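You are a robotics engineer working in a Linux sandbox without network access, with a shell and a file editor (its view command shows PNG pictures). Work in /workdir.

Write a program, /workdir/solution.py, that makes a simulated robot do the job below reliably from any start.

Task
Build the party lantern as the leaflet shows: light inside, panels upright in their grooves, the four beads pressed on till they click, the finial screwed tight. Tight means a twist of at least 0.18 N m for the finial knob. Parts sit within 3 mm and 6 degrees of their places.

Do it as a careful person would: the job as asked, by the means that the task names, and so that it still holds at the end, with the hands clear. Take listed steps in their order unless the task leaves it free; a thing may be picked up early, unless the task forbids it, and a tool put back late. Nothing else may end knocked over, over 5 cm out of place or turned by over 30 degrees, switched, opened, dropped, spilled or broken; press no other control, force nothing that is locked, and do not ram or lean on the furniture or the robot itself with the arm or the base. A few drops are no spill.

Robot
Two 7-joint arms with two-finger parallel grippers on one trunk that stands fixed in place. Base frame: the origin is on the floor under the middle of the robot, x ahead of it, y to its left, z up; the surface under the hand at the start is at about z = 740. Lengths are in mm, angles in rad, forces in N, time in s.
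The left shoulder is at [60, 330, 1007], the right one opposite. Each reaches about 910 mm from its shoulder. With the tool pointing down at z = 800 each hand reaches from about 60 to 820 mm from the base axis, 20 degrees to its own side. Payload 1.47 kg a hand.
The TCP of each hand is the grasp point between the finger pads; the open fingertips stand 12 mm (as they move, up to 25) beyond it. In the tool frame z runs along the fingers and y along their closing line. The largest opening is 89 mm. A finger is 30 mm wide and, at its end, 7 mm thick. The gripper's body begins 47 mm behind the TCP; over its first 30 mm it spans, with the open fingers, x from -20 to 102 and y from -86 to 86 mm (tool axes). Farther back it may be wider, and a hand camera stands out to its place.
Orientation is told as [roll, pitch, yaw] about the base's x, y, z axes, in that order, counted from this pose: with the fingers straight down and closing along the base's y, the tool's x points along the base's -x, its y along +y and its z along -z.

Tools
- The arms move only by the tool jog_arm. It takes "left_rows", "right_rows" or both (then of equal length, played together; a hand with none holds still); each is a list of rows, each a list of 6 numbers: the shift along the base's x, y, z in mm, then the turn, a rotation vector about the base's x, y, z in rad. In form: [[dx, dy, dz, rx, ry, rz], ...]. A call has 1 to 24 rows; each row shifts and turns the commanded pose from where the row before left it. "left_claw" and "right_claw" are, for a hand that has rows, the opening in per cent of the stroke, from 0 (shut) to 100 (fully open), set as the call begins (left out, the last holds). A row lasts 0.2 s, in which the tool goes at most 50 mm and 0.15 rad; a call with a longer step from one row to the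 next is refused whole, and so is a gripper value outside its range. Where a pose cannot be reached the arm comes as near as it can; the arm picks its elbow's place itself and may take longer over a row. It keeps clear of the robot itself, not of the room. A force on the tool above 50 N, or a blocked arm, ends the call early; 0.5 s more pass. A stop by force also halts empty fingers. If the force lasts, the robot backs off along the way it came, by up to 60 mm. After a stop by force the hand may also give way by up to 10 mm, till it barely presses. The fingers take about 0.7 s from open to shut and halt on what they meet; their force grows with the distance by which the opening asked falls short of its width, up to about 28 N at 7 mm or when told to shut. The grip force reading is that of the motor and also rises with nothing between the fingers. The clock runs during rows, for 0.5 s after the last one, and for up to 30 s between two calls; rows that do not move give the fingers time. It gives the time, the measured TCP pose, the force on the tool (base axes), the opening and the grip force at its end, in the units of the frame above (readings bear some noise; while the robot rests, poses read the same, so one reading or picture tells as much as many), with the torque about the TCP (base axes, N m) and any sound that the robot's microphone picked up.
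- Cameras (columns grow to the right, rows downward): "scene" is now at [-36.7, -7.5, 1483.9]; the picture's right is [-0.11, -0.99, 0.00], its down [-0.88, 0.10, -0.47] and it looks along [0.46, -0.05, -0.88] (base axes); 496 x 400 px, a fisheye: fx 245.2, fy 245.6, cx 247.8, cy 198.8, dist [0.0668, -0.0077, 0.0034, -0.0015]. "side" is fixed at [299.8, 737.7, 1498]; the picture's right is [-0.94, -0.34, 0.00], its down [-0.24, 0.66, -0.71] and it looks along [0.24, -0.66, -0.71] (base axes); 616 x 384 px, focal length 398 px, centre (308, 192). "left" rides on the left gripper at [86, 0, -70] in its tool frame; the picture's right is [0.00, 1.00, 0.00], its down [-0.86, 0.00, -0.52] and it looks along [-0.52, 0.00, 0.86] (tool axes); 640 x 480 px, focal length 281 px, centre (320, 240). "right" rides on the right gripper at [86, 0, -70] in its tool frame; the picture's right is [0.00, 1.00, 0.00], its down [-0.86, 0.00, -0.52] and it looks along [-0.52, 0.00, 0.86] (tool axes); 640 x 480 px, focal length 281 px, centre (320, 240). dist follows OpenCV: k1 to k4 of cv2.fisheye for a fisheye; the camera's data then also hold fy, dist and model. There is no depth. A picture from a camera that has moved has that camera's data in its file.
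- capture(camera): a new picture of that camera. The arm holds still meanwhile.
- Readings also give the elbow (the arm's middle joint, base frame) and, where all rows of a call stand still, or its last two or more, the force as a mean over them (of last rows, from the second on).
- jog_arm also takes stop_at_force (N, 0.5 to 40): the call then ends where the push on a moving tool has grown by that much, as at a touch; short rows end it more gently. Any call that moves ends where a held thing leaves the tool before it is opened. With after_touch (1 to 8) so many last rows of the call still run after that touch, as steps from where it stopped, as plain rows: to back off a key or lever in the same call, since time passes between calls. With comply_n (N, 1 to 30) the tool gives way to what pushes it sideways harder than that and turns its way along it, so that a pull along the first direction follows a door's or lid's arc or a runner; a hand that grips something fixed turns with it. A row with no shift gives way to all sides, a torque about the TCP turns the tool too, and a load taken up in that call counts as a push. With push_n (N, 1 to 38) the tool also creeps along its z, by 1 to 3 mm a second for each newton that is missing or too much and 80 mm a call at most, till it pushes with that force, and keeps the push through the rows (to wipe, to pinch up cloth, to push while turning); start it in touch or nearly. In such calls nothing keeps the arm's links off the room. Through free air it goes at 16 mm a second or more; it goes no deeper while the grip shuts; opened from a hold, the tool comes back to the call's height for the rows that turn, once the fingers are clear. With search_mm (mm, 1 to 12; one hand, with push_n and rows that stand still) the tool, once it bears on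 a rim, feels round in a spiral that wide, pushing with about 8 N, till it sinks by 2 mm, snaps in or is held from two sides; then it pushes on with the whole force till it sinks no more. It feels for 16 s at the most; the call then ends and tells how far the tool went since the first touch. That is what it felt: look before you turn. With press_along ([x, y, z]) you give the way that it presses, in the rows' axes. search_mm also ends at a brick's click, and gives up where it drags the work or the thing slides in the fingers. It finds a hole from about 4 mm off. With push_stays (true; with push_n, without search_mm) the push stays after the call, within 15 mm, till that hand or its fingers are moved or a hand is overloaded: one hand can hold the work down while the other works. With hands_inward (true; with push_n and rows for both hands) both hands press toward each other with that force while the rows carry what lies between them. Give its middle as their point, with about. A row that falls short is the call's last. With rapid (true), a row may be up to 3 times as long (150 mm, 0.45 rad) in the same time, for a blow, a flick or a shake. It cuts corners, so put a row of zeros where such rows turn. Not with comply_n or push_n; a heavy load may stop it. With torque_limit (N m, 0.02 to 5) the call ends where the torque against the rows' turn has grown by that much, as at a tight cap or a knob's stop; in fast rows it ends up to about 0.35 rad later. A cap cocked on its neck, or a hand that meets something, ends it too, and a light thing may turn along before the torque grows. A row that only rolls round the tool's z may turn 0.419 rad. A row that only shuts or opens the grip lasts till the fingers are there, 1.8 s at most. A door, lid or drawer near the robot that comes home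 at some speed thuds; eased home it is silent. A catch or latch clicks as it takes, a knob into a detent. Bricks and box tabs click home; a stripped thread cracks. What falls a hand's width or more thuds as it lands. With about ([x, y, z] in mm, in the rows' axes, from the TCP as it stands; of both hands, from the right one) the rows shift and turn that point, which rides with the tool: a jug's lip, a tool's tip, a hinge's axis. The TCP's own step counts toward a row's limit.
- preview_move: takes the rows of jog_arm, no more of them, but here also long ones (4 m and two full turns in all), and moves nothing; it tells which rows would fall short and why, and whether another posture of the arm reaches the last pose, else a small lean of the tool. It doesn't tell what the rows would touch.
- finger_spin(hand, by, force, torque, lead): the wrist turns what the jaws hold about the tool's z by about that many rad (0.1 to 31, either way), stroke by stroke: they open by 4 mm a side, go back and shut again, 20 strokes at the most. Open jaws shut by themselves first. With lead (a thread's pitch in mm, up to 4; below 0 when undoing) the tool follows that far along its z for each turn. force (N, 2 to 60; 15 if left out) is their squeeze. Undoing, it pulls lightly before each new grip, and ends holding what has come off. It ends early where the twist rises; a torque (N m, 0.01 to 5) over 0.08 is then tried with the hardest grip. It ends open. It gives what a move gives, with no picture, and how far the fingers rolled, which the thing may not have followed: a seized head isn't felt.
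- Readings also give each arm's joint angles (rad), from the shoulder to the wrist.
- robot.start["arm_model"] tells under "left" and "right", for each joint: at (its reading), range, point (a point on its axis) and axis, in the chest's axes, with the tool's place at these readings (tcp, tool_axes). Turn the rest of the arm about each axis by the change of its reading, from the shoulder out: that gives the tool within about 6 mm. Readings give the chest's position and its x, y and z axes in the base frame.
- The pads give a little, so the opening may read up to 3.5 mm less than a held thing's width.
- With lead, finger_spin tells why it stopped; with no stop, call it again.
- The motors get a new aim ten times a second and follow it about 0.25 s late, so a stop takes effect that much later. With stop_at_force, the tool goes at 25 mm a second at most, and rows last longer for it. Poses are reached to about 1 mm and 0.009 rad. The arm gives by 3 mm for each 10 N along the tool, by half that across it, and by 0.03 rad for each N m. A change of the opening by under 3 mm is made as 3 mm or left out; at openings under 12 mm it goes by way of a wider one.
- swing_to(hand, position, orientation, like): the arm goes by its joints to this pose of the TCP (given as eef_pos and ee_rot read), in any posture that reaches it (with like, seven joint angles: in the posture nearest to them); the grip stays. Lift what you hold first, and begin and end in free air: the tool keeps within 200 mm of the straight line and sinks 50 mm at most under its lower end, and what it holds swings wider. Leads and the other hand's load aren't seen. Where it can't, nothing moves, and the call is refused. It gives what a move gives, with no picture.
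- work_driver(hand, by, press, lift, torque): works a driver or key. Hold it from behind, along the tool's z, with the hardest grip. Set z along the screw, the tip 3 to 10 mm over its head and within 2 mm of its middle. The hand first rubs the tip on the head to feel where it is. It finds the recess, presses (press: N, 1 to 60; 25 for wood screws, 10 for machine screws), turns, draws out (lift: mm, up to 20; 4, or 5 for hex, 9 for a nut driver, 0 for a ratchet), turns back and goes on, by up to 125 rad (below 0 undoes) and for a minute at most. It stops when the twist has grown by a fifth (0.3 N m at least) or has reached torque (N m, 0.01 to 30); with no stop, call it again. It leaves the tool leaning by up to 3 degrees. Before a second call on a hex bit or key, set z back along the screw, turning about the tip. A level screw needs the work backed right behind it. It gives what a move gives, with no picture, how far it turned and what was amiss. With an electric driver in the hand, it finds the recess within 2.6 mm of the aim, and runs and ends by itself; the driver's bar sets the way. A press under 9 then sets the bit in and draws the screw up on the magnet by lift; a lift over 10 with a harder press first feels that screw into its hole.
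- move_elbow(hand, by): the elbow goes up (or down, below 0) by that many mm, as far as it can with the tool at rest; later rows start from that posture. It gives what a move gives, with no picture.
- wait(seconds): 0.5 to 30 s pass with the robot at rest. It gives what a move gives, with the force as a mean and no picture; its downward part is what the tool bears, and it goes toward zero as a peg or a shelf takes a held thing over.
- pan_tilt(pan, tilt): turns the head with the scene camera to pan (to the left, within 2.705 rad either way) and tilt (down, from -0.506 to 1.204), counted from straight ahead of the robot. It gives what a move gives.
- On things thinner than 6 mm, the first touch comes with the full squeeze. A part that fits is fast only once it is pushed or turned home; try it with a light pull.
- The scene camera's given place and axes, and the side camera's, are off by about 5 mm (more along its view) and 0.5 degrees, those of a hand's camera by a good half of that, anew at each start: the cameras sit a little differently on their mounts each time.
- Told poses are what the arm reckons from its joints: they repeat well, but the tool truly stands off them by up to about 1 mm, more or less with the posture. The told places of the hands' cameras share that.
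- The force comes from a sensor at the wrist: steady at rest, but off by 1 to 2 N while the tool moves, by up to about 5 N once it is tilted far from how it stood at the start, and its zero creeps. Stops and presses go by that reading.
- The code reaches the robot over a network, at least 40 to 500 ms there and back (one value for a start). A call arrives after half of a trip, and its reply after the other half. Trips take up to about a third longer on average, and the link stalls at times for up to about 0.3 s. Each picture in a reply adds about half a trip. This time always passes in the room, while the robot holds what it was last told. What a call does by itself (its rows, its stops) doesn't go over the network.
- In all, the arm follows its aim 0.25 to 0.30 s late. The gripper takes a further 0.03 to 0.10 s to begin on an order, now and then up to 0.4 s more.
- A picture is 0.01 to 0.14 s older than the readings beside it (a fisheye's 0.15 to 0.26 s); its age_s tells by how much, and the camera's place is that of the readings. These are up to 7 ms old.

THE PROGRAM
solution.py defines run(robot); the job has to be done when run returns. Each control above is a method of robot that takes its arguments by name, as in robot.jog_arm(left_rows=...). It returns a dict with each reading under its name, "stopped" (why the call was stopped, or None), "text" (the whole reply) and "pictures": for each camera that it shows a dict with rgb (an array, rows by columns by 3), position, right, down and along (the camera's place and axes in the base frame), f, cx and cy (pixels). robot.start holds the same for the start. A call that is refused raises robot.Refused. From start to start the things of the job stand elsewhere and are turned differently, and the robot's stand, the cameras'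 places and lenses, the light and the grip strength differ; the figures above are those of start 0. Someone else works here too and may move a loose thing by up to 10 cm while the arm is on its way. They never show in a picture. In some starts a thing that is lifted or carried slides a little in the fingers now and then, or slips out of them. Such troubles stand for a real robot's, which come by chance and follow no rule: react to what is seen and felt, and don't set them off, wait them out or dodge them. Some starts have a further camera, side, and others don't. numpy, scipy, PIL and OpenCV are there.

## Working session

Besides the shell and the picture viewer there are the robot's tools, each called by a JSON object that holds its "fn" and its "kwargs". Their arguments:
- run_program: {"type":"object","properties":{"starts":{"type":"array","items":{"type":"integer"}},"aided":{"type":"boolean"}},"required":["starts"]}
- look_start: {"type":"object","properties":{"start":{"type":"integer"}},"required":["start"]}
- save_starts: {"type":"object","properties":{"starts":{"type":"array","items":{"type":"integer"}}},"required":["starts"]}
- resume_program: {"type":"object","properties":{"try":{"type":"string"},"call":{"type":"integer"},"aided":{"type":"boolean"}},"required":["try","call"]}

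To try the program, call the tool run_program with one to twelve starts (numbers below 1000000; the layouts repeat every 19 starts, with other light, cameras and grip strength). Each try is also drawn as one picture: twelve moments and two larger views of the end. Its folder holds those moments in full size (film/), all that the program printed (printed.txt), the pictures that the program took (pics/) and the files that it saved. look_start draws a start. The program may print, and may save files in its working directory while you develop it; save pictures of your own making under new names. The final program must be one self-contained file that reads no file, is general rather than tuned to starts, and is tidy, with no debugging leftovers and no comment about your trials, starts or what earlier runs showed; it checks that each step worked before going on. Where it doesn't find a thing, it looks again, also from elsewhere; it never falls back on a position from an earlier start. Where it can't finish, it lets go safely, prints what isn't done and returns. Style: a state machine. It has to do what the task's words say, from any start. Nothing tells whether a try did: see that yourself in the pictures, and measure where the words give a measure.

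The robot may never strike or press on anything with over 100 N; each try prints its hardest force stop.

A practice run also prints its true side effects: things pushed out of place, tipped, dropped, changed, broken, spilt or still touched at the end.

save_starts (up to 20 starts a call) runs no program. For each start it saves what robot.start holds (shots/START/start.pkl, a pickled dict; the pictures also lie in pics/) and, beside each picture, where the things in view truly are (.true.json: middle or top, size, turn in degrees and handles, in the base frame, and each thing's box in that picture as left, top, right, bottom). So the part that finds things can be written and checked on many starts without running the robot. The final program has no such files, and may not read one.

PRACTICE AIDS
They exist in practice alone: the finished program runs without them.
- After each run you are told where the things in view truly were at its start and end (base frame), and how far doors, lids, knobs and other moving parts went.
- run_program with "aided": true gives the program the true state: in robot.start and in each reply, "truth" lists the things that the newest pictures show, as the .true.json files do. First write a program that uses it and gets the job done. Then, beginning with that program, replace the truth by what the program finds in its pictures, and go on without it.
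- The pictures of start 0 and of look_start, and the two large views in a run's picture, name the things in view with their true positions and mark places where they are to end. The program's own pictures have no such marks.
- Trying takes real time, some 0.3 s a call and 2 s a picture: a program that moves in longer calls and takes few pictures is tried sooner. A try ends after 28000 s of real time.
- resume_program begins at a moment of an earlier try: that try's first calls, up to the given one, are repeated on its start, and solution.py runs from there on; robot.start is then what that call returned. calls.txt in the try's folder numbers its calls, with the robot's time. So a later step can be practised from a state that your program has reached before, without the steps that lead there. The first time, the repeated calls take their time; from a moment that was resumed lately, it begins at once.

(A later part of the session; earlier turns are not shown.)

View /workdir/runs/014_start32/film.png

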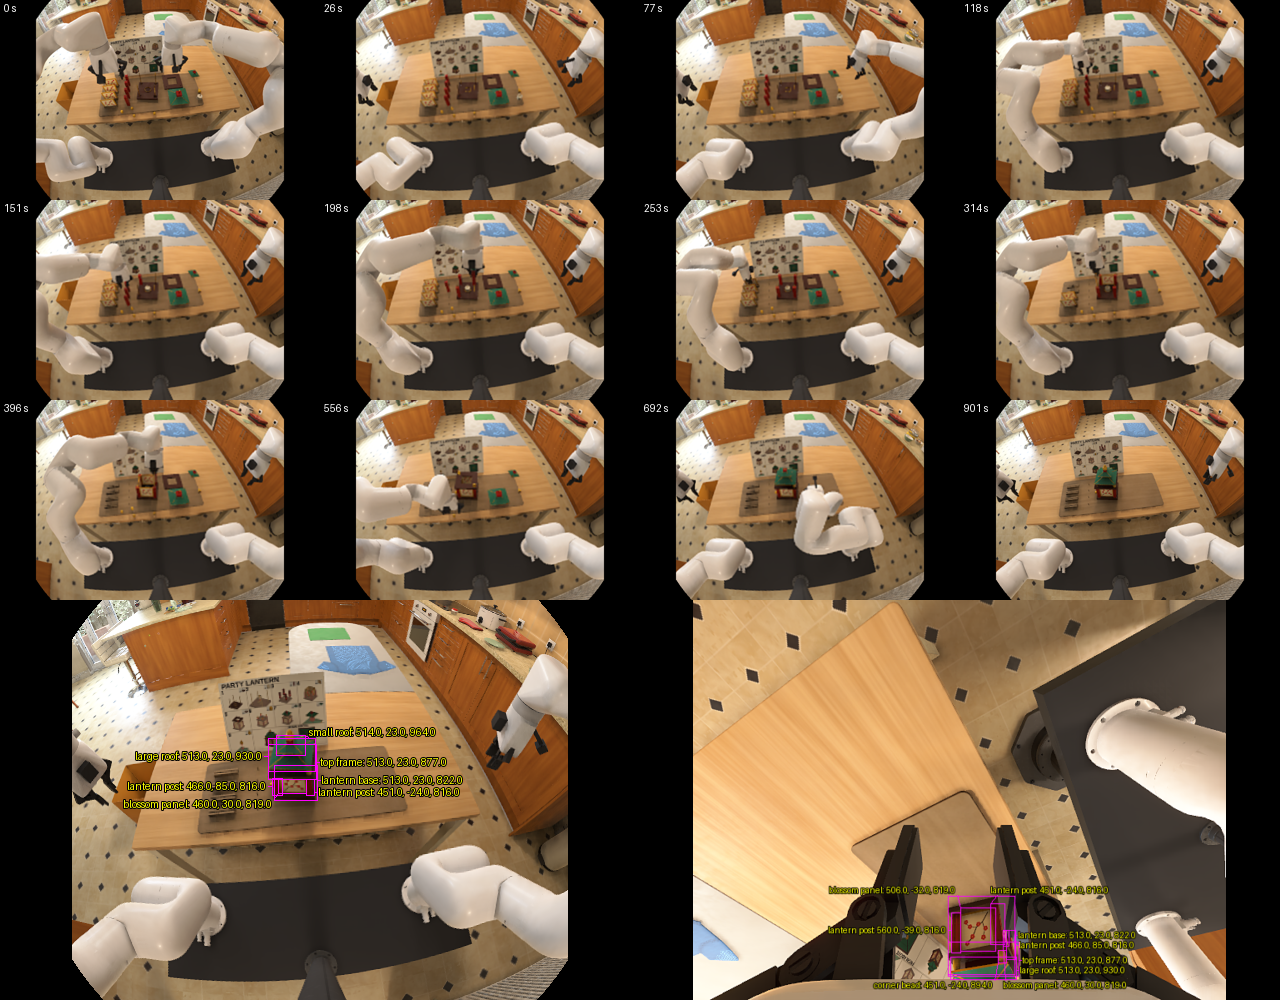

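```bash
cd /workdir && cat lg.py | head -50; grep -n "bead\|TROUBLE" runs/014_start32/log.txt | cut -c1-220 | head -120
```

```text
"""lg.py RUN [from call] [to call] [-q quiet: no plain moves] [-g regex]"""
import sys,re,glob,argparse
a=argparse.ArgumentParser(); a.add_argument('run'); a.add_argument('a',nargs='?',type=int,default=0); a.add_argument('b',nargs='?',type=int,default=10**6); a.add_argument('-q',action='store_true'); a.add_argument('-g'); a.add_argument('-w',type=int,default=200); a=a.parse_args()
for d in sorted(glob.glob(f'/workdir/runs/*{a.run}')):
  n=0; print('#',d[14:])
  for l in open(d+'/log.txt'):
    m=re.match(r'(\d+) (jog|cap|prev|fing|wait|swing|move_)',l)
    if m: n=int(m[1])
    if not a.a<=n<=a.b: continue
    l=re.sub(r" KEYS .*","",l.rstrip()); l=re.sub(r"(left|right) joints allow a turn about the tool's z of: \[[^]]*\]( / )?","",l); l=re.sub(r' TEXT *$','',l)
    l=l.replace('jog_arm ','').replace('left_rows=','L').replace('right_rows=','R').replace('stop_at_force','saf').replace('the force on the tool changed by as much as was asked; the commanded p','touch').replace('capture camera=','cap ').replace('press_along=[0, 0, -1]','').replace('     ',' ')
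    l=re.sub(r'(left|right)_claw=','c',l); l=re.sub(r' j7 \S+','',l)
    if a.g:
        if re.search(a.g,l): print(n,l[:a.w])
        continue
    if 'candidate' in l or re.match(r'\d+ cap',l) or 'every row' in l: continue
    if a.q and ((m and not re.search('STOP|TEXT|REFUSED|short',l)) or l.startswith('==')): continue
    print(l[:a.w])
8:     TRUTH lantern base [513.0, 22.0, 822.0] y82.0 t0.0 | battery light [414.0, -345.0, 772.0] y-93.0 t0.0 | lantern post [414.0, 165.0, 804.0] y-89.0 t0.0 | lantern post [474.0, 167.0, 804.0] y-89.0 t0.0 | lantern pos
63:     candidate bead (381.5,137.4,749.0 y0.0 t0.0) (379.7,141.5,749.0 y1.3 t0.0) 0.88 272 0.89
64:     candidate bead (334.5,116.8,749.0 y120.0 t90.0) (328.0,129.7,740.0 y-4.6 t0.0) 0.86 288 0.91
65:     candidate bead (333.5,-10.6,740.0 y0.0 t0.0) (330.8,-8.0,740.0 y-5.2 t0.0) 0.84 289 0.88
66:     candidate bead (366.5,200.8,758.0 y120.0 t90.0) (361.2,212.2,749.0 y-4.2 t0.0) 0.81 252 0.93
70:     candidate bead (316.5,146.1,749.0 y-60.0 t90.0) (328.0,129.7,740.0 y-5.6 t0.0) 0.87 292 0.91
71:     found bead (328.0,129.7,740.0 y-5.6 t0.0) 0.87
72:     found bead (379.7,141.5,749.0 y1.3 t0.0) 0.88
73:     found bead (330.8,-8.0,740.0 y-5.2 t0.0) 0.84
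74:     found bead (361.2,212.2,749.0 y-4.2 t0.0) 0.81
350:     TRUTH blossom panel [410.0, 295.0, 799.0] y-89.0 t2.0 | blossom panel [529.0, 297.0, 854.0] y-89.0 t0.0 | corner bead [360.0, 211.0, 759.0] y-84.0 t0.0
515:== choose call 233 clock 439 real 1963 cpu 63 bead 7 tries 0
520:     plan bead left 2.12 lean 0.00 0.50 (379.7,141.5,776.5 y-178.7 t0.0) (575.8,69.7,911.1 y-173.0 t0.0) ok
521:== approach call 237 clock 447 real 1980 cpu 64 bead 7 tries 0
524:     track bead (379.3,141.4,749.0 y1.5 t0.0) 0.91 59 moved 0.34
525:== grasp call 239 clock 452 real 1988 cpu 64 bead 7 tries 1
529:     track bead (379.3,141.4,748.9 y1.4 t0.0) 0.90 63 moved 0.01
534:     TRUTH corner bead [379.0, 141.0, 805.0] y-145.0 t0.0
536:== carry call 246 clock 460 real 2023 cpu 64 bead 7 tries 1
539:== line_up call 248 clock 465 real 2042 cpu 64 bead 7 tries 1
541:     TRUTH corner bead [575.0, 69.0, 913.0] y-140.0 t0.0
547:== seat call 250 clock 466 real 2049 cpu 65 bead 7 tries 1
550:== click call 251 clock 469 real 2072 cpu 65 bead 7 tries 1
556:== check call 255 clock 475 real 2119 cpu 65 bead 7 tries 1
558:     TRUTH large roof [424.0, -185.0, 804.0] y-89.0 t0.0 | corner bead [575.0, 70.0, 894.0] y-140.0 t0.0
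561:== choose call 256 clock 475 real 2121 cpu 65 bead 6 tries 0
564:     plan bead left 1.63 lean 0.00 0.00 (361.2,212.2,776.5 y-169.2 t0.0) (467.0,85.5,910.8 y-172.9 t0.1) ok
565:== approach call 258 clock 475 real 2127 cpu 66 bead 6 tries 0
568:     track bead (361.0,211.9,749.0 y-4.7 t0.0) 0.93 58 moved 0.38
569:== grasp call 260 clock 481 real 2136 cpu 66 bead 6 tries 1
573:     track bead (360.9,212.1,748.8 y-6.3 t0.0) 0.90 64 moved 0.19
578:     TRUTH corner bead [361.0, 211.0, 805.0] y-84.0 t0.0
580:== carry call 267 clock 489 real 2183 cpu 67 bead 6 tries 1
582:     TROUBLE the left arm was stopped: stopped in row 10 (left hand): the held thing left the tool; the commanded pose is now the measured one
583:== recover call 268 clock 492 real 2200 cpu 67 bead 6 tries 2
586:== check call 270 clock 495 real 2214 cpu 67 bead 6 tries 2
588:     TRUTH corner bead [514.0, 110.0, 758.0] y-130.0 t90.0
591:== choose call 271 clock 495 real 2216 cpu 67 bead 5 tries 0
592:== inspect call 271 clock 495 real 2216 cpu 67 bead 5 tries 0
597:     candidate bead (330.8,-8.0,740.0 y0.0 t0.0) (331.0,-8.1,740.0 y4.4 t0.0) 0.84 95 0.93
598:     candidate bead (330.8,-8.0,740.0 y-5.2 t0.0) (331.0,-8.1,740.0 y-4.4 t0.0) 0.85 99 0.93
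599:     inspected bead (331.0,-8.1,740.0 y-4.4 t0.0) 0.85 0.93 headroom 0.00
600:== choose call 275 clock 503 real 2241 cpu 69 bead 5 tries 0
603:     plan bead left 2.14 lean 0.00 0.40 (323.8,-11.5,767.5 y25.6 t0.0) (451.1,-31.0,910.2 y82.1 t0.0) ok
604:== approach call 277 clock 503 real 2252 cpu 70 bead 5 tries 0
607:     track bead (330.8,-8.1,739.9 y-4.5 t0.0) 0.73 59 moved 0.19
608:== grasp call 279 clock 509 real 2261 cpu 70 bead 5 tries 1
612:     track bead (330.5,-8.2,739.9 y-2.2 t0.0) 0.76 65 moved 0.28
617:     TRUTH corner bead [330.0, -9.0, 796.0] y174.0 t0.0
619:== carry call 286 clock 518 real 2290 cpu 70 bead 5 tries 1
622:== line_up call 288 clock 523 real 2311 cpu 70 bead 5 tries 1
624:     TRUTH corner bead [452.0, -24.0, 922.0] y-130.0 t0.0
630:== seat call 290 clock 525 real 2318 cpu 71 bead 5 tries 1
633:== click call 291 clock 528 real 2340 cpu 71 bead 5 tries 1
639:== press_home call 295 clock 534 real 2382 cpu 71 bead 5 tries 1
641:     TRUTH blossom panel [506.0, -32.0, 819.0] y-8.0 t0.0 | blossom panel [521.0, 77.0, 819.0] y172.0 t0.0 | corner bead [451.0, -24.0, 895.0] y-129.0 t0.0
649:== check call 301 clock 543 real 2431 cpu 71 bead 5 tries 4
651:     TRUTH corner bead [451.0, -24.0, 894.0] y-129.0 t0.0
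654:== choose call 302 clock 543 real 2433 cpu 71 bead 4 tries 0
655:== inspect call 302 clock 543 real 2433 cpu 71 bead 4 tries 0
661:     candidate bead (328.0,129.7,740.0 y0.0 t0.0) (327.7,129.7,740.0 y1.7 t0.0) 0.87 106 0.92
662:     candidate bead (328.0,129.7,740.0 y-5.6 t0.0) (327.7,129.7,740.0 y1.7 t0.0) 0.87 106 0.92
663:     inspected bead (327.7,129.7,740.0 y1.7 t0.0) 0.87 0.92 headroom 0.00
664:== choose call 307 clock 552 real 2452 cpu 73 bead 4 tries 0
667:     plan bead left 1.64 lean 0.00 0.00 (327.7,129.7,767.5 y-178.3 t0.0) (561.7,-38.1,910.3 y172.2 t0.2) ok
668:== approach call 309 clock 552 real 2460 cpu 75 bead 4 tries 0
671:     track bead (327.6,129.5,739.9 y-1.6 t0.0) 0.83 60 moved 0.28
672:== grasp call 311 clock 557 real 2464 cpu 75 bead 4 tries 1
676:     track bead (327.6,129.9,740.0 y-1.6 t0.0) 0.88 65 moved 0.38
682:== carry call 318 clock 566 real 2483 cpu 75 bead 4 tries 1
685:== line_up call 320 clock 571 real 2501 cpu 75 bead 4 tries 1
692:== seat call 322 clock 572 real 2508 cpu 75 bead 4 tries 1
695:== click call 323 clock 576 real 2536 cpu 75 bead 4 tries 1
701:== check call 327 clock 582 real 2591 cpu 75 bead 4 tries 1
```

```bash
cd /workdir && python3 lg.py 014_start20 330 560 -g "==|TROUBLE|pressed|checked|spun|STOP|lowered|TRUTH|plan|held|error" -w 230 | head -150
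```

```text
# 014_start20
332 == press_home call 332 clock 615 real 3039 cpu 83 bead 5 tries 1
333  TRUTH lantern post [494.0, -36.0, 816.0] y-90.0 t0.0 | corner bead [383.0, -41.0, 895.0] y-12.0 t0.0 | corner bead [379.0, 69.0, 894.0] y-111.0 t0.0
335 335 L[0 0 -24.0 0 0 0]x10 saf=4 -> t619.8 [381.1 -43.4 930.2] [0.005 -0.181 0.829] F[-0.2 0.6 0.8] T[-0.06 -0.03 -0.01] o0.0 STOP stopped in row 10 (left hand): the force on the tool changed by as muc
336  pressed 24 0.65 [-2.3 2.8 24.6] False
337  pressed 31 0.35 [-1.2 2.4 30.2] True
339 == check call 339 clock 627 real 3113 cpu 83 bead 5 tries 4
340  TRUTH blossom panel [439.0, -38.0, 819.0] y3.0 t0.0 | blossom panel [492.0, 20.0, 819.0] y93.0 t0.0 | top frame [436.0, 17.0, 877.0] y3.0 t0.0 | corner bead [384.0, -41.0, 894.0] y-8.0 t0.0
340  checked (-0.7,-0.2,0.1 y-0.1 t0.1) 0.84 55
340 == choose call 340 clock 627 real 3115 cpu 83 bead 4 tries 0
340 == inspect call 340 clock 627 real 3115 cpu 83 bead 4 tries 0
344 == choose call 344 clock 634 real 3133 cpu 86 bead 4 tries 0
346  plan bead left 6.82 lean 90.00 0.40 (215.5,60.0,767.0 y0.3 t0.0) (292.1,-1.0,776.8 y120.0 t63.1) ok
346 == approach call 346 clock 634 real 3155 cpu 91 bead 4 tries 0
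348 == grasp call 348 clock 647 real 3168 cpu 91 bead 4 tries 1
355  TRUTH corner bead [222.0, 61.0, 794.0] y-90.0 t90.0
355  held (-18.0,0.1,18.2 y0.0 t90.0) 0.70 0.71 41
355 == carry call 355 clock 656 real 3196 cpu 91 bead 4 tries 1
358 == set_down call 358 clock 664 real 3228 cpu 91 bead 4 tries 1
359  TRUTH corner bead [298.0, -13.0, 803.0] y16.0 t27.0
359  held (-18.4,0.0,18.7 y0.0 t90.0) 0.79 0.86 42
363 == choose call 363 clock 670 real 3257 cpu 92 bead 4 tries 1
363 == inspect call 363 clock 670 real 3257 cpu 92 bead 4 tries 1
365  TRUTH corner bead [294.0, -7.0, 759.0] y15.0 t0.0
367 == choose call 367 clock 679 real 3284 cpu 93 bead 4 tries 1
369  plan bead left 2.48 lean 0.00 0.40 (287.5,-11.7,776.5 y34.8 t0.0) (499.7,-29.3,910.3 y-132.6 t0.2) ok
369 == approach call 369 clock 679 real 3309 cpu 99 bead 4 tries 1
373  TRUTH corner bead [331.0, 55.0, 759.0] y41.0 t0.0
373 == choose call 373 clock 696 real 3336 cpu 100 bead 4 tries 2
373 == search call 373 clock 696 real 3336 cpu 100 bead 4 tries 2
375 == choose call 375 clock 698 real 3344 cpu 101 bead 4 tries 2
375 == inspect call 375 clock 698 real 3344 cpu 101 bead 4 tries 2
379 == choose call 379 clock 705 real 3366 cpu 102 bead 4 tries 2
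381  plan bead left 6.04 lean 30.00 0.60 (328.0,55.1,779.8 y4.2 t30.0) (497.2,-34.3,913.7 y-162.6 t30.1) ok
381 == approach call 381 clock 705 real 3394 cpu 110 bead 4 tries 2
383 == grasp call 383 clock 721 real 3406 cpu 111 bead 4 tries 3
390  TRUTH corner bead [330.0, 54.0, 804.0] y40.0 t0.0
390  held (13.9,-0.1,29.2 y0.0 t30.0) 0.78 0.81 50
390 == carry call 390 clock 730 real 3439 cpu 111 bead 4 tries 3
393 == line_up call 393 clock 740 real 3481 cpu 111 bead 4 tries 3
394  TRUTH corner bead [496.0, -35.0, 924.0] y-127.0 t0.0
394  held (14.0,-0.1,28.8 y-0.0 t30.0) 0.69 0.59 47
394  error [-2.3 -0.667 -0.936 5.1 7.7 0.722]
396 == seat call 396 clock 742 real 3492 cpu 111 bead 4 tries 3
397 397 L[0 0 -32.5 0 0 0]x11 saf=6 -> t745.6 [494.8 -35.5 915.9] [0.009 -0.518 -2.8] F[-0.2 1.2 -0.3] T[-0.19 0 0.1] o17.6 STOP stopped in row 11 (left hand): the force on the tool changed by as muc
397  lowered 1.19 [-0.2 1.2 -0.3]
397 == click call 397 clock 746 real 3508 cpu 111 bead 4 tries 3
398  pressed 0.88 [-1.1 2.5 17.1] False
401 == press_home call 401 clock 752 real 3551 cpu 111 bead 4 tries 3
402  TRUTH corner bead [494.0, -36.0, 895.0] y-127.0 t0.0
404 404 L[0 0 -24.0 0 0 0]x10 saf=4 -> t756.9 [504.3 -32.0 928.4] [0.003 -0.517 -2.8] F[0 1.5 -0.5] T[-0.2 0.05 0.07] o0.0 STOP stopped in row 9 (left hand): the force on the tool changed by as much
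405  pressed 24 1.13 [0 3.3 22.9] False
406  pressed 31 0.63 [0.4 3.1 30.7] False
407  pressed 38 0.13 [1.8 3.4 38.5] False
408  pressed more [1.4 3.0 40.1] False
409  pressed more [0.8 3.2 41.8] False
410  pressed more [0.6 3.3 43.4] False
411  pressed more [0.4 3.7 44.9] False
412  pressed more [0.4 3.6 45.0] False
415 == press_home call 415 clock 774 real 3751 cpu 111 bead 4 tries 6
416  TRUTH large roof [289.0, -193.0, 804.0] y-95.0 t0.0 | corner bead [383.0, -41.0, 894.0] y-8.0 t0.0 | corner bead [494.0, -36.0, 895.0] y-143.0 t0.0
418 418 L[0 0 -24.0 0 0 0]x10 saf=4 -> t778.9 [506.4 -31.6 927.4] [0.021 -0.595 -2.9] F[0 1.3 -0.9] T[-0.19 0.05 0.09] o0.0 STOP stopped in row 10 (left hand): the force on the tool changed by as muc
419  pressed 24 0.61 [2.6 2.8 24.0] False
420  pressed 31 -2.39 [3.4 2.9 28.6] True
422 == check call 422 clock 786 real 3844 cpu 112 bead 4 tries 9
423  TRUTH battery light [437.0, 16.0, 792.0] y-57.0 t0.0 | blossom panel [435.0, 71.0, 819.0] y2.0 t0.0 | corner bead [383.0, -41.0, 894.0] y-9.0 t0.0 | corner bead [493.0, -36.0, 894.0] y-146.0 t0.0
423  checked (-0.4,-0.1,0.1 y0.0 t0.0) 0.89 63
423 == choose call 423 clock 786 real 3846 cpu 112 large roof 3 tries 0
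423 == inspect call 423 clock 786 real 3846 cpu 112 large roof 3 tries 0
429 == choose call 429 clock 801 real 3887 cpu 113 large roof 3 tries 0
431  plan large roof right 0.31 lean 0.00 0.00 (289.2,-192.3,832.2 y-94.7 t0.0) (436.0,15.8,958.4 y-88.0 t0.1) ok
431 == approach call 431 clock 801 real 3889 cpu 113 large roof 3 tries 0
433 == grasp call 433 clock 804 real 3895 cpu 113 large roof 3 tries 1
440  TRUTH large roof [289.0, -193.0, 874.0] y-95.0 t0.0
440  held (-0.8,-0.4,83.3 y0.1 t0.4) 0.87 0.83 230
440 == carry call 440 clock 814 real 3930 cpu 113 large roof 3 tries 1
442 == line_up call 442 clock 818 real 3944 cpu 113 large roof 3 tries 1
443  TRUTH large roof [436.0, 17.0, 967.0] y-88.0 t0.0
443  held (-0.3,-0.3,83.2 y0.1 t0.3) 0.80 0.63 230
443  error [-0.311 -0.647 -0.118 -3.9 -1.4 2.5]
443 == seat call 443 clock 818 real 3946 cpu 113 large roof 3 tries 1
444  lowered -0.21 [0.3 -0.8 2.5]
444 == release call 444 clock 822 real 3967 cpu 113 large roof 3 tries 1
446 == check call 446 clock 825 real 3989 cpu 113 large roof 3 tries 1
447  TRUTH large roof [437.0, 17.0, 930.0] y-88.0 t0.0
447  checked (-0.6,0.8,-0.5 y-0.3 t0.1) 0.93 271
447 == choose call 447 clock 825 real 3991 cpu 113 small roof 2 tries 0
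447 == inspect call 447 clock 825 real 3991 cpu 113 small roof 2 tries 0
451 == choose call 451 clock 834 real 4010 cpu 114 small roof 2 tries 0
453  plan small roof right 0.13 lean 0.00 0.00 (458.9,-360.8,779.4 y176.5 t0.0) (436.6,16.9,990.6 y-177.8 t0.1) ok
453 == approach call 453 clock 834 real 4013 cpu 114 small roof 2 tries 0
455 == grasp call 455 clock 838 real 4018 cpu 114 small roof 2 tries 1
457 457 R[0 0 -45.0 0 0 0]x4 saf=6 -> t842.3 [455.6 -360.3 782.6] [0.002 0 3.1] F[-0.1 -0.6 0.2] T[0.09 0 -0.01] o36.0 STOP stopped in row 4 (right hand): the force on the tool changed by as muc
457  TROUBLE the fingers met something beside the small roof
457 == recover call 457 clock 842 real 4030 cpu 114 small roof 2 tries 2
459 == choose call 459 clock 844 real 4046 cpu 114 small roof 2 tries 2
459 == inspect call 459 clock 844 real 4046 cpu 114 small roof 2 tries 2
463 == choose call 463 clock 850 real 4062 cpu 115 small roof 2 tries 2
465  plan small roof right 0.16 lean 0.00 0.00 (458.8,-360.7,779.4 y86.4 t0.0) (436.6,16.9,990.6 y-177.8 t0.1) ok
465 == approach call 465 clock 850 real 4064 cpu 115 small roof 2 tries 2
467 == choose call 467 clock 852 real 4069 cpu 115 small roof 2 tries 3
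467 == search call 467 clock 852 real 4069 cpu 115 small roof 2 tries 3
469 == choose call 469 clock 855 real 4076 cpu 116 small roof 2 tries 3
469 == inspect call 469 clock 855 real 4076 cpu 116 small roof 2 tries 3
473 == choose call 473 clock 861 real 4089 cpu 117 small roof 2 tries 3
475  plan small roof right 0.14 lean 0.00 0.00 (458.6,-360.6,788.4 y176.4 t0.3) (436.6,16.9,990.6 y-177.8 t0.1) ok
475 == approach call 475 clock 861 real 4092 cpu 117 small roof 2 tries 3
477 == grasp call 477 clock 864 real 4095 cpu 117 small roof 2 tries 4
484  TRUTH small roof [458.0, -362.0, 807.0] y176.0 t0.0
484  held (0.3,-0.4,40.0 y-0.1 t0.2) 0.86 0.79 173
484 == carry call 484 clock 873 real 4133 cpu 117 small roof 2 tries 4
486 == line_up call 486 clock 879 real 4152 cpu 117 small roof 2 tries 4
487  TRUTH small roof [436.0, 16.0, 1007.0] y-178.0 t1.0
487  held (0.4,-0.3,39.8 y-0.1 t0.3) 0.76 0.57 173
487  error [1.3 0.511 -0.569 -4.5 0.143 2.4]
489 == seat call 489 clock 881 real 4160 cpu 117 small roof 2 tries 4
490  lowered -0.00 [-0.7 -0.7 2.3]
490 == release call 490 clock 886 real 4188 cpu 117 small roof 2 tries 4
492 == check call 492 clock 888 real 4202 cpu 117 small roof 2 tries 4
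493  TRUTH small roof [437.0, 17.0, 964.0] y-178.0 t0.0
493  checked (-0.6,-0.2,-0.1 y0.1 t0.2) 0.95 200
493 == choose call 493 clock 888 real 4204 cpu 118 finial 1 tries 0
493 == inspect call 493 clock 888 real 4204 cpu 118 finial 1 tries 0
497 == choose call 497 clock 896 real 4227 cpu 120 finial 1 tries 0
499  plan finial right 5.82 lean 70.00 0.65 (281.2,-82.3,777.8 y-79.7 t20.0) (465.4,-293.0,777.4 y-120.0 t60.3) ok
499 == approach call 499 clock 896 real 4246 cpu 124 finial 1 tries 0
501 == grasp call 501 clock 905 real 4252 cpu 124 finial 1 tries 1
508  held (-17.4,0.1,23.8 y0.0 t70.0) 0.62 0.44 77
508 == carry call 508 clock 914 real 4278 cpu 124 finial 1 tries 1
511 == set_down call 511 clock 922 real 4306 cpu 124 finial 1 tries 1
512  held (-17.1,0.1,23.9 y0.0 t70.0) 0.77 0.55 79
516 == choose call 516 clock 929 real 4331 cpu 124 finial 1 tries 1
516 == inspect call 516 clock 929 real 4331 cpu 124 finial 1 tries 1
522 == choose call 522 clock 942 real 4362 cpu 128 finial 1 tries 1
524  plan finial right 0.12 lean 0.00 0.00 (470.0,-285.1,776.3 y-179.4 t0.0) (437.6,17.2,1004.1 y-177.9 t0.2) ok
524 == approach call 524 clock 942 real 4369 cpu 128 finial 1 tries 1
526 == grasp call 526 clock 948 real 4373 cpu 128 finial 1 tries 2
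533  held (0.8,-0.1,27.2 y-0.0 t0.0) 0.73 0.79 88
533 == carry call 533 clock 957 real 4405 cpu 128 finial 1 tries 2
535 == line_up call 535 clock 962 real 4424 cpu 128 finial 1 tries 2
536  held (1.7,-0.1,26.2 y-0.0 t0.1) 0.81 0.81 87
536  error [-0.176 0.497 -1.4 -8.0 0.062 -6.0]
537 == seat call 537 clock 964 real 4430 cpu 128 finial 1 tries 2
538 538 R[0 0 -19.8 0 0 0]x10 saf=6 -> t966.1 [435.7 16.4 1010.5] [-0.001 0.002 -3.1] F[-0.4 -0.8 0.1] T[0.09 -0.02 -0.01] o26.0 STOP stopped in row 8 (right hand): the force on the tool changed by as muc
538  lowered 7.83 [-0.4 -0.8 0.1]
538 == screw call 538 clock 966 real 4443 cpu 128 finial 1 tries 2
539  spun 4.83 [0.1 -0.1 -0.4]
540  spun 4.83 [0.1 -0.9 -0.7]
541 541 finger_spin hand=right by=31 force=20 torque=0.08 lead=1.25 -> t1129.4 [435.4 17.6 1006.9] [-0.002 0.003 -3.0] F[0 -0.8 -0.6] T[0.12 0 -0.01] o38.8 STOP the twist at the wrist rose to the torque asked for TEXT fingers rolled: 
541  spun 4.23 [0 -0.8 -0.6]
```

```bash
cd /workdir && python3 lg.py 014_start20 536 560 -w 420; python3 lg.py 014_start20 0 331 -g "pressed|clicked|heard|snap" -w 200
```

```text
# 014_start20
 held (1.7,-0.1,26.2 y-0.0 t0.1) 0.81 0.81 87
 lantern (436.2,16.8,748.0 y2.0 t0.4) 0.81 422
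 error [-0.176 0.497 -1.4 -8.0 0.062 -6.0]
537 R[0 0.211 0 -0.008 0 0]x1 -> t963.8 [435.6 16.6 1020.0] [0 -0.002 -3.1] F[-0.1 -0.5 -0.4] T[0.08 -0.01 -0.01] o26.0
 settled [0.013 0.477 -1.3 0.078 -2.0 -5.6]
== seat call 537 clock 964 real 4430 cpu 128 finial 1 tries 2
538 R[0 0 -19.8 0 0 0]x10 saf=6 -> t966.1 [435.7 16.4 1010.5] [-0.001 0.002 -3.1] F[-0.4 -0.8 0.1] T[0.09 -0.02 -0.01] o26.0 STOP stopped in row 8 (right hand): the force on the tool changed by as muc
 lowered 7.83 [-0.4 -0.8 0.1]
== screw call 538 clock 966 real 4443 cpu 128 finial 1 tries 2
539 finger_spin hand=right by=31 force=20 torque=0.08 lead=1.25 -> t1031.8 [437.0 16.1 1007.5] [0.012 0.002 1.3] F[0.1 -0.1 -0.4] T[0.02 0.02 -0.01] o39.2 TEXT fingers rolled: 17.628 / strokes: 7
 spun 4.83 [0.1 -0.1 -0.4]
540 finger_spin hand=right by=31 force=20 torque=0.08 lead=1.25 -> t1095.5 [436.6 16.8 1007.5] [-0.005 0.003 1.2] F[0.1 -0.9 -0.7] T[0.14 0.02 -0.01] o39.2 TEXT fingers rolled: 15.708 / strokes: 6
 spun 4.83 [0.1 -0.9 -0.7]
541 finger_spin hand=right by=31 force=20 torque=0.08 lead=1.25 -> t1129.4 [435.4 17.6 1006.9] [-0.002 0.003 -3.0] F[0 -0.8 -0.6] T[0.12 0 -0.01] o38.8 STOP the twist at the wrist rose to the torque asked for TEXT fingers rolled: 3.578 / strokes: 4
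 spun 4.23 [0 -0.8 -0.6]
== tighten call 541 clock 1129 real 5725 cpu 129 finial 1 tries 2
542 R[0 0 0 0 0 0]x1 c0.00 -> t1130.6 [435.4 17.4 1006.9] [-0.004 0.003 -3.0] F[0.1 -1.0 -0.5] T[0.11 0.03 -0.02] o26.0
543 R[0 0 0 0 0 -0.432]x24 torque_limit=0.25 push_n=4  -> t1132.6 [435.4 18.0 1006.8] [-0.004 0.005 -3.1] F[-0.2 -0.9 -0.3] T[0.09 -0.04 -0.02] o26.0 STOP stopped in row 5 (right hand): the torque grew by the amount asked; th
== release call 543 clock 1133 real 5755 cpu 129 finial 1 tries 2
544 R[0 0 0 0 0 0]x1 c44.72 -> t1133.8 [435.4 18.1 1006.8] [-0.004 0.005 -3.1] F[-0.3 -0.6 -0.6] T[0.09 -0.03 -0.01] o40.0
545 R[0 0 55.0 0 0 0]x2 -> t1134.9 [435.9 18.2 1062.1] [-0.004 0.005 -3.1] F[-0.3 -0.8 -1.1] T[0.13 -0.04 -0.02] o40.0
== check call 545 clock 1135 real 5766 cpu 129 finial 1 tries 2
 TRUTH lantern post [493.0, -37.0, 816.0] y-90.0 t0.0 | lantern post [379.0, 69.0, 816.0] y-87.0 t0.0 | blossom panel [438.0, -38.0, 819.0] y2.0 t0.0 | large roof [436.0, 18.0, 930.0] y-88.0 t0.0 | small roof [437.0, 18.0, 964.0] y-178.0 t0.0
 lantern (436.6,18.1,748.0 y2.2 t0.2) 0.89 415
 checked (-0.6,0.2,3.4 y-0.0 t0.3) 0.85 74
547 R[2.3 -14.1 39.6 -0.008 0.002 1.6]x16 c100.00 -> t1139.5 [438.3 3.5 1101.3] [0.002 0 -1.5] F[0 -0.9 -0.8] T[0.13 0.01 0] o88.8
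 lantern (436.3,17.3,748.6 y2.2 t0.4) 0.80 439
 checked (0.2,-0.5,4.2 y0.0 t0.1) 0.52 74
== finish call 548 clock 1140 real 5778 cpu 129 finial 1 tries 3
549 R[-138.4 -503.9 -11.5 -0 0 -1.3]x15 -> t1143.8 [300.4 -500.9 1090.1] [0 0.001 -2.8] F[-0.3 -0.8 -0.3] T[0.12 -0.02 -0.01] o88.8
550 swing_to hand=right position=[300.0, -500.0, 1090.0] orientation=[0.0, 0.0, -2.8388951636477215] like=[0.05, -0.72, -0.44, 2.23, -0.28, 1.58, -0.5889944273381431] -> t1145.0 [300.0 -500.3 1089.8] [0 0.001 -2.8] F[-0.3 -1.1 -0.6] T[0.16 -0.03 -0.01] o88.8
# 014_start20
246  pressed 0.91 [-2.2 -2.3 16.9] False
253  pressed 24 2.40 [-0.6 -2.6 24.0] False
254  pressed 31 1.90 [-1.8 -3.0 32.1] False
255  pressed 38 1.70 [-0.8 -2.0 37.9] False
256  pressed more [-0.7 -2.0 37.7] False
257  pressed more [-1.2 -2.4 39.4] False
258  pressed more [-1.8 -3.0 40.8] False
259  pressed more [-2.2 -3.2 42.5] False
260  pressed more [-2.7 -3.9 44.0] False
267  pressed 24 2.39 [-1.5 -2.6 23.8] False
268  pressed 31 2.19 [-0.8 -2.5 30.3] False
269  pressed 38 1.89 [-0.5 -2.8 38.9] False
270  pressed more [-0.4 -2.5 38.9] False
271  pressed more [-1.3 -3.3 40.4] False
272  pressed more [-1.8 -3.7 42.0] False
273  pressed more [-2.2 -4.1 43.3] False
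274  pressed more [-1.7 -3.1 44.7] False
297  pressed 1.21 [-2.0 1.3 16.3] False
304 304 L[0 0 0 0 0 0]x8 push_n=24  comply_n=2 -> t571.7 [378.9 69.9 928.3] [0.007 0.005 -3.1] F[-2.2 2.7 23.1] T[-0.03 0.03 -0.02] o0.0 TEXT heard: snap
304  pressed 24 0.73 [-2.2 2.7 23.1] True
329  pressed -0.02 [-0.6 1.8 17.2] False
```

```bash
cd /workdir && python3 lg.py '014_start*' -g "finger_spin|spun|torque_limit|checked.*" -w 330 | grep -A1 -B0 "^#\|finger_spin\|torque_limit" | grep -v "^--" | cut -c1-300 | sed -e 's/finger_spin hand=//; s/by=31 force=20 torque=0.08 lead=1.25//; s/the twist at the wrist rose to the torque asked for/TWIST/'
```

```text
# 014_start19
46  checked (-0.4,0.5,1.2 y0.0 t0.4) 0.95 115
464 464 left  -> t873.4 [542.5 143.6 1007.3] [-0.009 0.012 0.032] F[-0.4 -0.5 -0.8] T[0.06 -0.06 0] o38.8 TEXT fingers rolled: 20.42 / strokes: 7
464  spun 4.12 [-0.4 -0.5 -0.8]
465 465 left  -> t934.6 [542.7 143.4 1006.5] [0.005 0.009 0.035] F[-0.5 -0.2 -0.6] T[0.01 -0.08 0] o38.8 TEXT fingers rolled: 15.708 / strokes: 6
465  spun 3.31 [-0.5 -0.2 -0.6]
466 466 left  -> t957.8 [542.5 143.5 1006.4] [0.009 -0.002 1.5] F[-0.3 -0.4 -0.7] T[0.04 -0.04 -0.01] o39.6 STOP TWIST TEXT fingers rolled: 1.449 / strokes: 3
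466  spun 3.21 [-0.3 -0.4 -0.7]
468 468 L[0 0 0 0 0 -0.432]x24 torque_limit=0.25 push_n=4  -> t963.2 [543.0 144.0 1006.5] [0.003 0 1.3] F[-0.3 -0.5 -0.3] T[0.04 -0.08 -0.04] o25.2 STOP stopped in row 11 (left hand): the torque grew by the amount asked; th
471  checked (-0.1,-0.2,-0.7 y-0.0 t0.0) 0.72 75
# 014_start20
42  checked (-0.3,-0.1,1.4 y0.0 t0.2) 0.83 115
539 539 right  -> t1031.8 [437.0 16.1 1007.5] [0.012 0.002 1.3] F[0.1 -0.1 -0.4] T[0.02 0.02 -0.01] o39.2 TEXT fingers rolled: 17.628 / strokes: 7
539  spun 4.83 [0.1 -0.1 -0.4]
540 540 right  -> t1095.5 [436.6 16.8 1007.5] [-0.005 0.003 1.2] F[0.1 -0.9 -0.7] T[0.14 0.02 -0.01] o39.2 TEXT fingers rolled: 15.708 / strokes: 6
540  spun 4.83 [0.1 -0.9 -0.7]
541 541 right  -> t1129.4 [435.4 17.6 1006.9] [-0.002 0.003 -3.0] F[0 -0.8 -0.6] T[0.12 0 -0.01] o38.8 STOP TWIST TEXT fingers rolled: 3.578 / strokes: 4
541  spun 4.23 [0 -0.8 -0.6]
543 543 R[0 0 0 0 0 -0.432]x24 torque_limit=0.25 push_n=4  -> t1132.6 [435.4 18.0 1006.8] [-0.004 0.005 -3.1] F[-0.2 -0.9 -0.3] T[0.09 -0.04 -0.02] o26.0 STOP stopped in row 5 (right hand): the torque grew by the amount asked; th
546  checked (-0.6,0.2,3.4 y-0.0 t0.3) 0.85 74
# 014_start21
49  checked (-0.3,0.3,1.2 y0.1 t0.4) 0.97 117
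451 451 right  -> t806.1 [450.7 51.9 1010.4] [0.004 -0.002 1.2] F[0.1 0.1 0] T[0 0 -0.01] o38.9 TEXT fingers rolled: 17.628 / strokes: 7
451  spun 5.27 [0.1 0.1 0]
452 452 right  -> t865.3 [450.1 51.9 1007.4] [0.002 0.012 1.2] F[-0.3 0.2 -0.2] T[-0.01 -0.07 0] o38.9 TEXT fingers rolled: 15.708 / strokes: 6
452  spun 2.28 [-0.3 0.2 -0.2]
453 453 right  -> t899.1 [450.4 51.8 1007.3] [0 0.002 -2.1] F[-0.1 0 -0.2] T[0.01 -0.04 -0.01] o38.5 STOP TWIST TEXT fingers rolled: 3.63 / strokes: 4
453  spun 2.17 [-0.1 0 -0.2]
455 455 R[0 0 0 0 0 -0.432]x24 torque_limit=0.25 push_n=4  -> t905.0 [450.5 51.7 1007.2] [0.002 0.007 -2.3] F[-0.4 0 -0.2] T[0.03 -0.06 0.02] o25.2 STOP stopped in row 11 (right hand): the torque grew by the amount asked; t
458  checked (-0.3,-0.1,0.8 y-0.1 t0.2) 0.86 76
# 014_start22
53  checked (-0.4,0.2,1.0 y-0.0 t0.4) 0.93 117
425 425 right  -> t746.3 [436.6 15.6 1010.3] [0.009 0 0.81] F[-0.1 -0.1 0.1] T[0.02 0 0.01] o38.4 TEXT fingers rolled: 19.897 / strokes: 7
425  spun 5.06 [-0.1 -0.1 0.1]
426 426 right  -> t823.1 [437.4 16.4 1009.4] [-0.014 -0.002 2.6] F[0 -0.2 0.2] T[0.02 0.02 0.01] o38.4 STOP TWIST TEXT fingers rolled: 17.645 / strokes: 8
426  spun 4.17 [0 -0.2 0.2]
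428 428 R[0 0 0 0 0 -0.432]x24 torque_limit=0.25 push_n=4  -> t825.5 [437.7 17.2 1009.2] [-0.016 -0.002 2.5] F[-0.1 -0.8 0.3] T[0.04 0.01 0.01] o25.2 STOP stopped in row 4 (right hand): the torque grew by the amount asked; th
431  checked (-0.5,0.2,2.4 y0.0 t0.2) 0.78 74
# 014_start23
48  checked (-0.3,0.5,1.0 y-0.0 t0.3) 0.84 116
450 450 right  -> t833.4 [486.2 2.5 1008.8] [-0.007 -0.004 1.0] F[-2.2 0.5 2.3] T[-0.06 -0.33 0] o38.8 TEXT fingers rolled: 18.326 / strokes: 7
450  spun 5.14 [-2.2 0.5 2.3]
451 451 right  -> t895.5 [486.1 3.0 1005.8] [-0.007 0.002 1.2] F[-2.3 0.8 2.2] T[-0.13 -0.34 0.01] o38.8 TEXT fingers rolled: 15.533 / strokes: 6
451  spun 2.15 [-2.3 0.8 2.2]
452 452 right  -> t929.9 [485.8 2.3 1005.4] [0.009 -0.003 -1.6] F[-2.4 0.8 2.4] T[-0.11 -0.37 0] o39.6 STOP TWIST TEXT fingers rolled: 3.595 / strokes: 4
452  spun 1.75 [-2.4 0.8 2.4]
454 454 R[0 0 0 0 0 -0.432]x24 torque_limit=0.25 push_n=4  -> t932.8 [486.1 2.2 1005.4] [0.009 -0.004 -1.7] F[-2.1 0.8 3.0] T[-0.1 -0.4 0.03] o25.2 STOP stopped in row 5 (right hand): the torque grew by the amount asked; th
457  checked (-0.4,0.2,0.9 y-0.1 t0.5) 0.80 79
# 014_start25
47  checked (-0.4,0.2,0.7 y-0.0 t0.5) 0.91 115
478 478 right  -> t906.6 [542.5 33.8 1005.9] [-0.002 -0.014 0.665] F[-0.3 -0.3 0.2] T[0.05 -0.02 0.01] o38.5 TEXT fingers rolled: 18.151 / strokes: 7
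478  spun 4.51 [-0.3 -0.3 0.2]
479 479 right  -> t967.5 [541.4 33.8 1007.3] [-0.011 -0.003 1.0] F[0 -0.1 -0.2] T[0.01 0.01 0.01] o38.5 TEXT fingers rolled: 15.359 / strokes: 6
479  spun 5.91 [0 -0.1 -0.2]
480 480 right  -> t1001.5 [541.3 34.6 1006.8] [0.018 0.002 -2.2] F[-0.2 -0.4 -0.3] T[0.04 -0.01 0] o38.5 STOP TWIST TEXT fingers rolled: 4.049 / strokes: 4
480  spun 5.42 [-0.2 -0.4 -0.3]
482 482 R[0 0 0 0 0 -0.432]x24 torque_limit=0.25 push_n=4  -> t1004.5 [541.4 34.6 1006.8] [0.017 0.004 -2.2] F[-0.4 -0.8 0] T[0.08 0.01 0.02] o25.3 STOP stopped in row 4 (right hand): the torque grew by the amount asked; th
485  checked (-0.7,0.6,1.6 y-0.0 t0.2) 0.70 78
# 014_start28
44  checked (0.0,-0.9,1.5 y0.0 t0.1) 0.93 111
493 493 right  -> t926.4 [491.3 10.9 1007.0] [0.003 0 0.957] F[0.2 0.1 0] T[-0.02 0.02 0] o38.8 TEXT fingers rolled: 17.802 / strokes: 7
493  spun 4.40 [0.2 0.1 0]
494 494 right  -> t986.4 [491.7 11.1 1005.0] [0 -0.004 1.1] F[0.1 0.2 -0.1] T[-0.03 0 0] o38.8 TEXT fingers rolled: 15.533 / strokes: 6
494  spun 2.40 [0.1 0.2 -0.1]
495 495 right  -> t1019.9 [491.9 10.9 1004.4] [-0.01 0 -2.3] F[-0.2 0.1 -0.1] T[-0.03 -0.04 0] o39.5 STOP TWIST TEXT fingers rolled: 4.067 / strokes: 4
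495  spun 1.80 [-0.2 0.1 -0.1]
497 497 R[0 0 0 0 0 -0.432]x24 torque_limit=0.25 push_n=4  -> t1025.0 [491.7 11.3 1004.3] [-0.007 0.002 -2.4] F[0.4 0.2 0.2] T[0 -0.11 -0.03] o25.2 STOP stopped in row 10 (right hand): the torque grew by the amount asked; t
500  checked (-0.5,-0.3,2.0 y0.0 t0.2) 0.91 75
# 014_start29
48  checked (-0.4,0.3,1.3 y0.0 t0.5) 0.94 116
# 014_start30
54  checked (-0.3,-0.3,0.6 y0.0 t0.4) 0.93 114
# 014_start31
54  checked (-0.4,0.2,0.8 y0.0 t0.3) 0.95 117
478 478 left  -> t878.8 [518.1 130.3 1006.8] [0.009 -0.007 0.054] F[0.2 -0.3 -0.3] T[0.03 0.02 0] o38.4 TEXT fingers rolled: 17.453 / strokes: 7
478  spun 3.70 [0.2 -0.3 -0.3]
479 479 left  -> t941.9 [518.1 131.5 1005.3] [0.007 -0.002 0.04] F[0.3 -0.3 -0.3] T[0.03 0.03 0.01] o38.4 TEXT fingers rolled: 15.708 / strokes: 6
479  spun 2.20 [0.3 -0.3 -0.3]
480 480 left  -> t975.9 [517.9 130.7 1004.9] [-0.014 0.009 2.7] F[0 -0.3 -0.5] T[0.04 -0.03 0.01] o38.4 STOP TWIST TEXT fingers rolled: 4.485 / strokes: 4
480  spun 1.80 [0 -0.3 -0.5]
482 482 L[0 0 0 0 0 -0.432]x24 torque_limit=0.25 push_n=4  -> t978.5 [518.2 130.4 1005.0] [-0.012 0.014 2.7] F[0.2 -0.2 -0.1] T[0.02 0 0.06] o25.3 STOP stopped in row 4 (left hand): the torque grew by the amount asked; the
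485  checked (-0.4,-0.0,1.7 y0.0 t0.2) 0.81 78
# 014_start32
42  checked (-0.3,0.1,0.9 y-0.0 t0.3) 0.94 115
423 423 right  -> t804.6 [513.3 22.3 1007.1] [0.002 0 0.897] F[0.3 0.3 0] T[-0.05 0.05 0] o38.7 TEXT fingers rolled: 19.373 / strokes: 7
423  spun 4.52 [0.3 0.3 0]
424 424 right  -> t865.2 [513.3 22.5 1004.7] [0.009 0.007 1.1] F[-0.1 0.7 -0.2] T[-0.11 -0.02 0] o38.7 TEXT fingers rolled: 15.533 / strokes: 6
424  spun 2.13 [-0.1 0.7 -0.2]
425 425 right  -> t889.9 [513.7 22.3 1004.2] [0.01 -0.005 2.4] F[0.2 0.3 -0.1] T[-0.04 0.04 0] o39.3 STOP TWIST TEXT fingers rolled: 2.339 / strokes: 3
425  spun 1.62 [0.2 0.3 -0.1]
427 427 R[0 0 0 0 0 -0.432]x24 torque_limit=0.25 push_n=4  -> t893.0 [513.7 22.3 1004.2] [0.009 -0.005 2.3] F[0.2 0.7 0] T[-0.1 0.02 0.05] o25.2 STOP stopped in row 5 (right hand): the torque grew by the amount asked; th
430  checked (-0.3,0.2,1.3 y-0.1 t0.1) 0.76 77
# 014_start34
54  checked (-0.6,-0.1,0.8 y-0.0 t0.5) 0.96 113
466 466 right  -> t1093.3 [619.3 -37.2 1008.7] [0.009 -0.009 0.649] F[-0.2 -0.2 -0.4] T[0.04 -0.08 0] o38.4 TEXT fingers rolled: 19.722 / strokes: 7
466  spun 5.84 [-0.2 -0.2 -0.4]
467 467 right  -> t1155.3 [617.7 -37.7 1007.3] [0.003 -0.006 0.819] F[-0.2 0 -0.6] T[0.02 -0.07 -0.01] o38.4 TEXT fingers rolled: 15.533 / strokes: 6
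467  spun 4.44 [-0.2 0 -0.6]
468 468 right  -> t1179.1 [617.5 -37.4 1007.3] [-0.009 0.002 2.5] F[-0.3 -0.3 -0.5] T[0.05 -0.08 0.01] o38.4 STOP TWIST TEXT fingers rolled: 2.321 / strokes: 3
468  spun 4.44 [-0.3 -0.3 -0.5]
470 470 R[0 0 0 0 0 -0.432]x24 torque_limit=0.25 push_n=4  -> t1182.7 [617.9 -37.7 1007.3] [-0.012 0.005 2.5] F[-0.3 0 -0.4] T[0.04 -0.06 0.02] o25.2 STOP stopped in row 4 (right hand): the torque grew by the amount asked; th
473  checked (-0.7,0.3,1.7 y0.0 t0.3) 0.79 72
```

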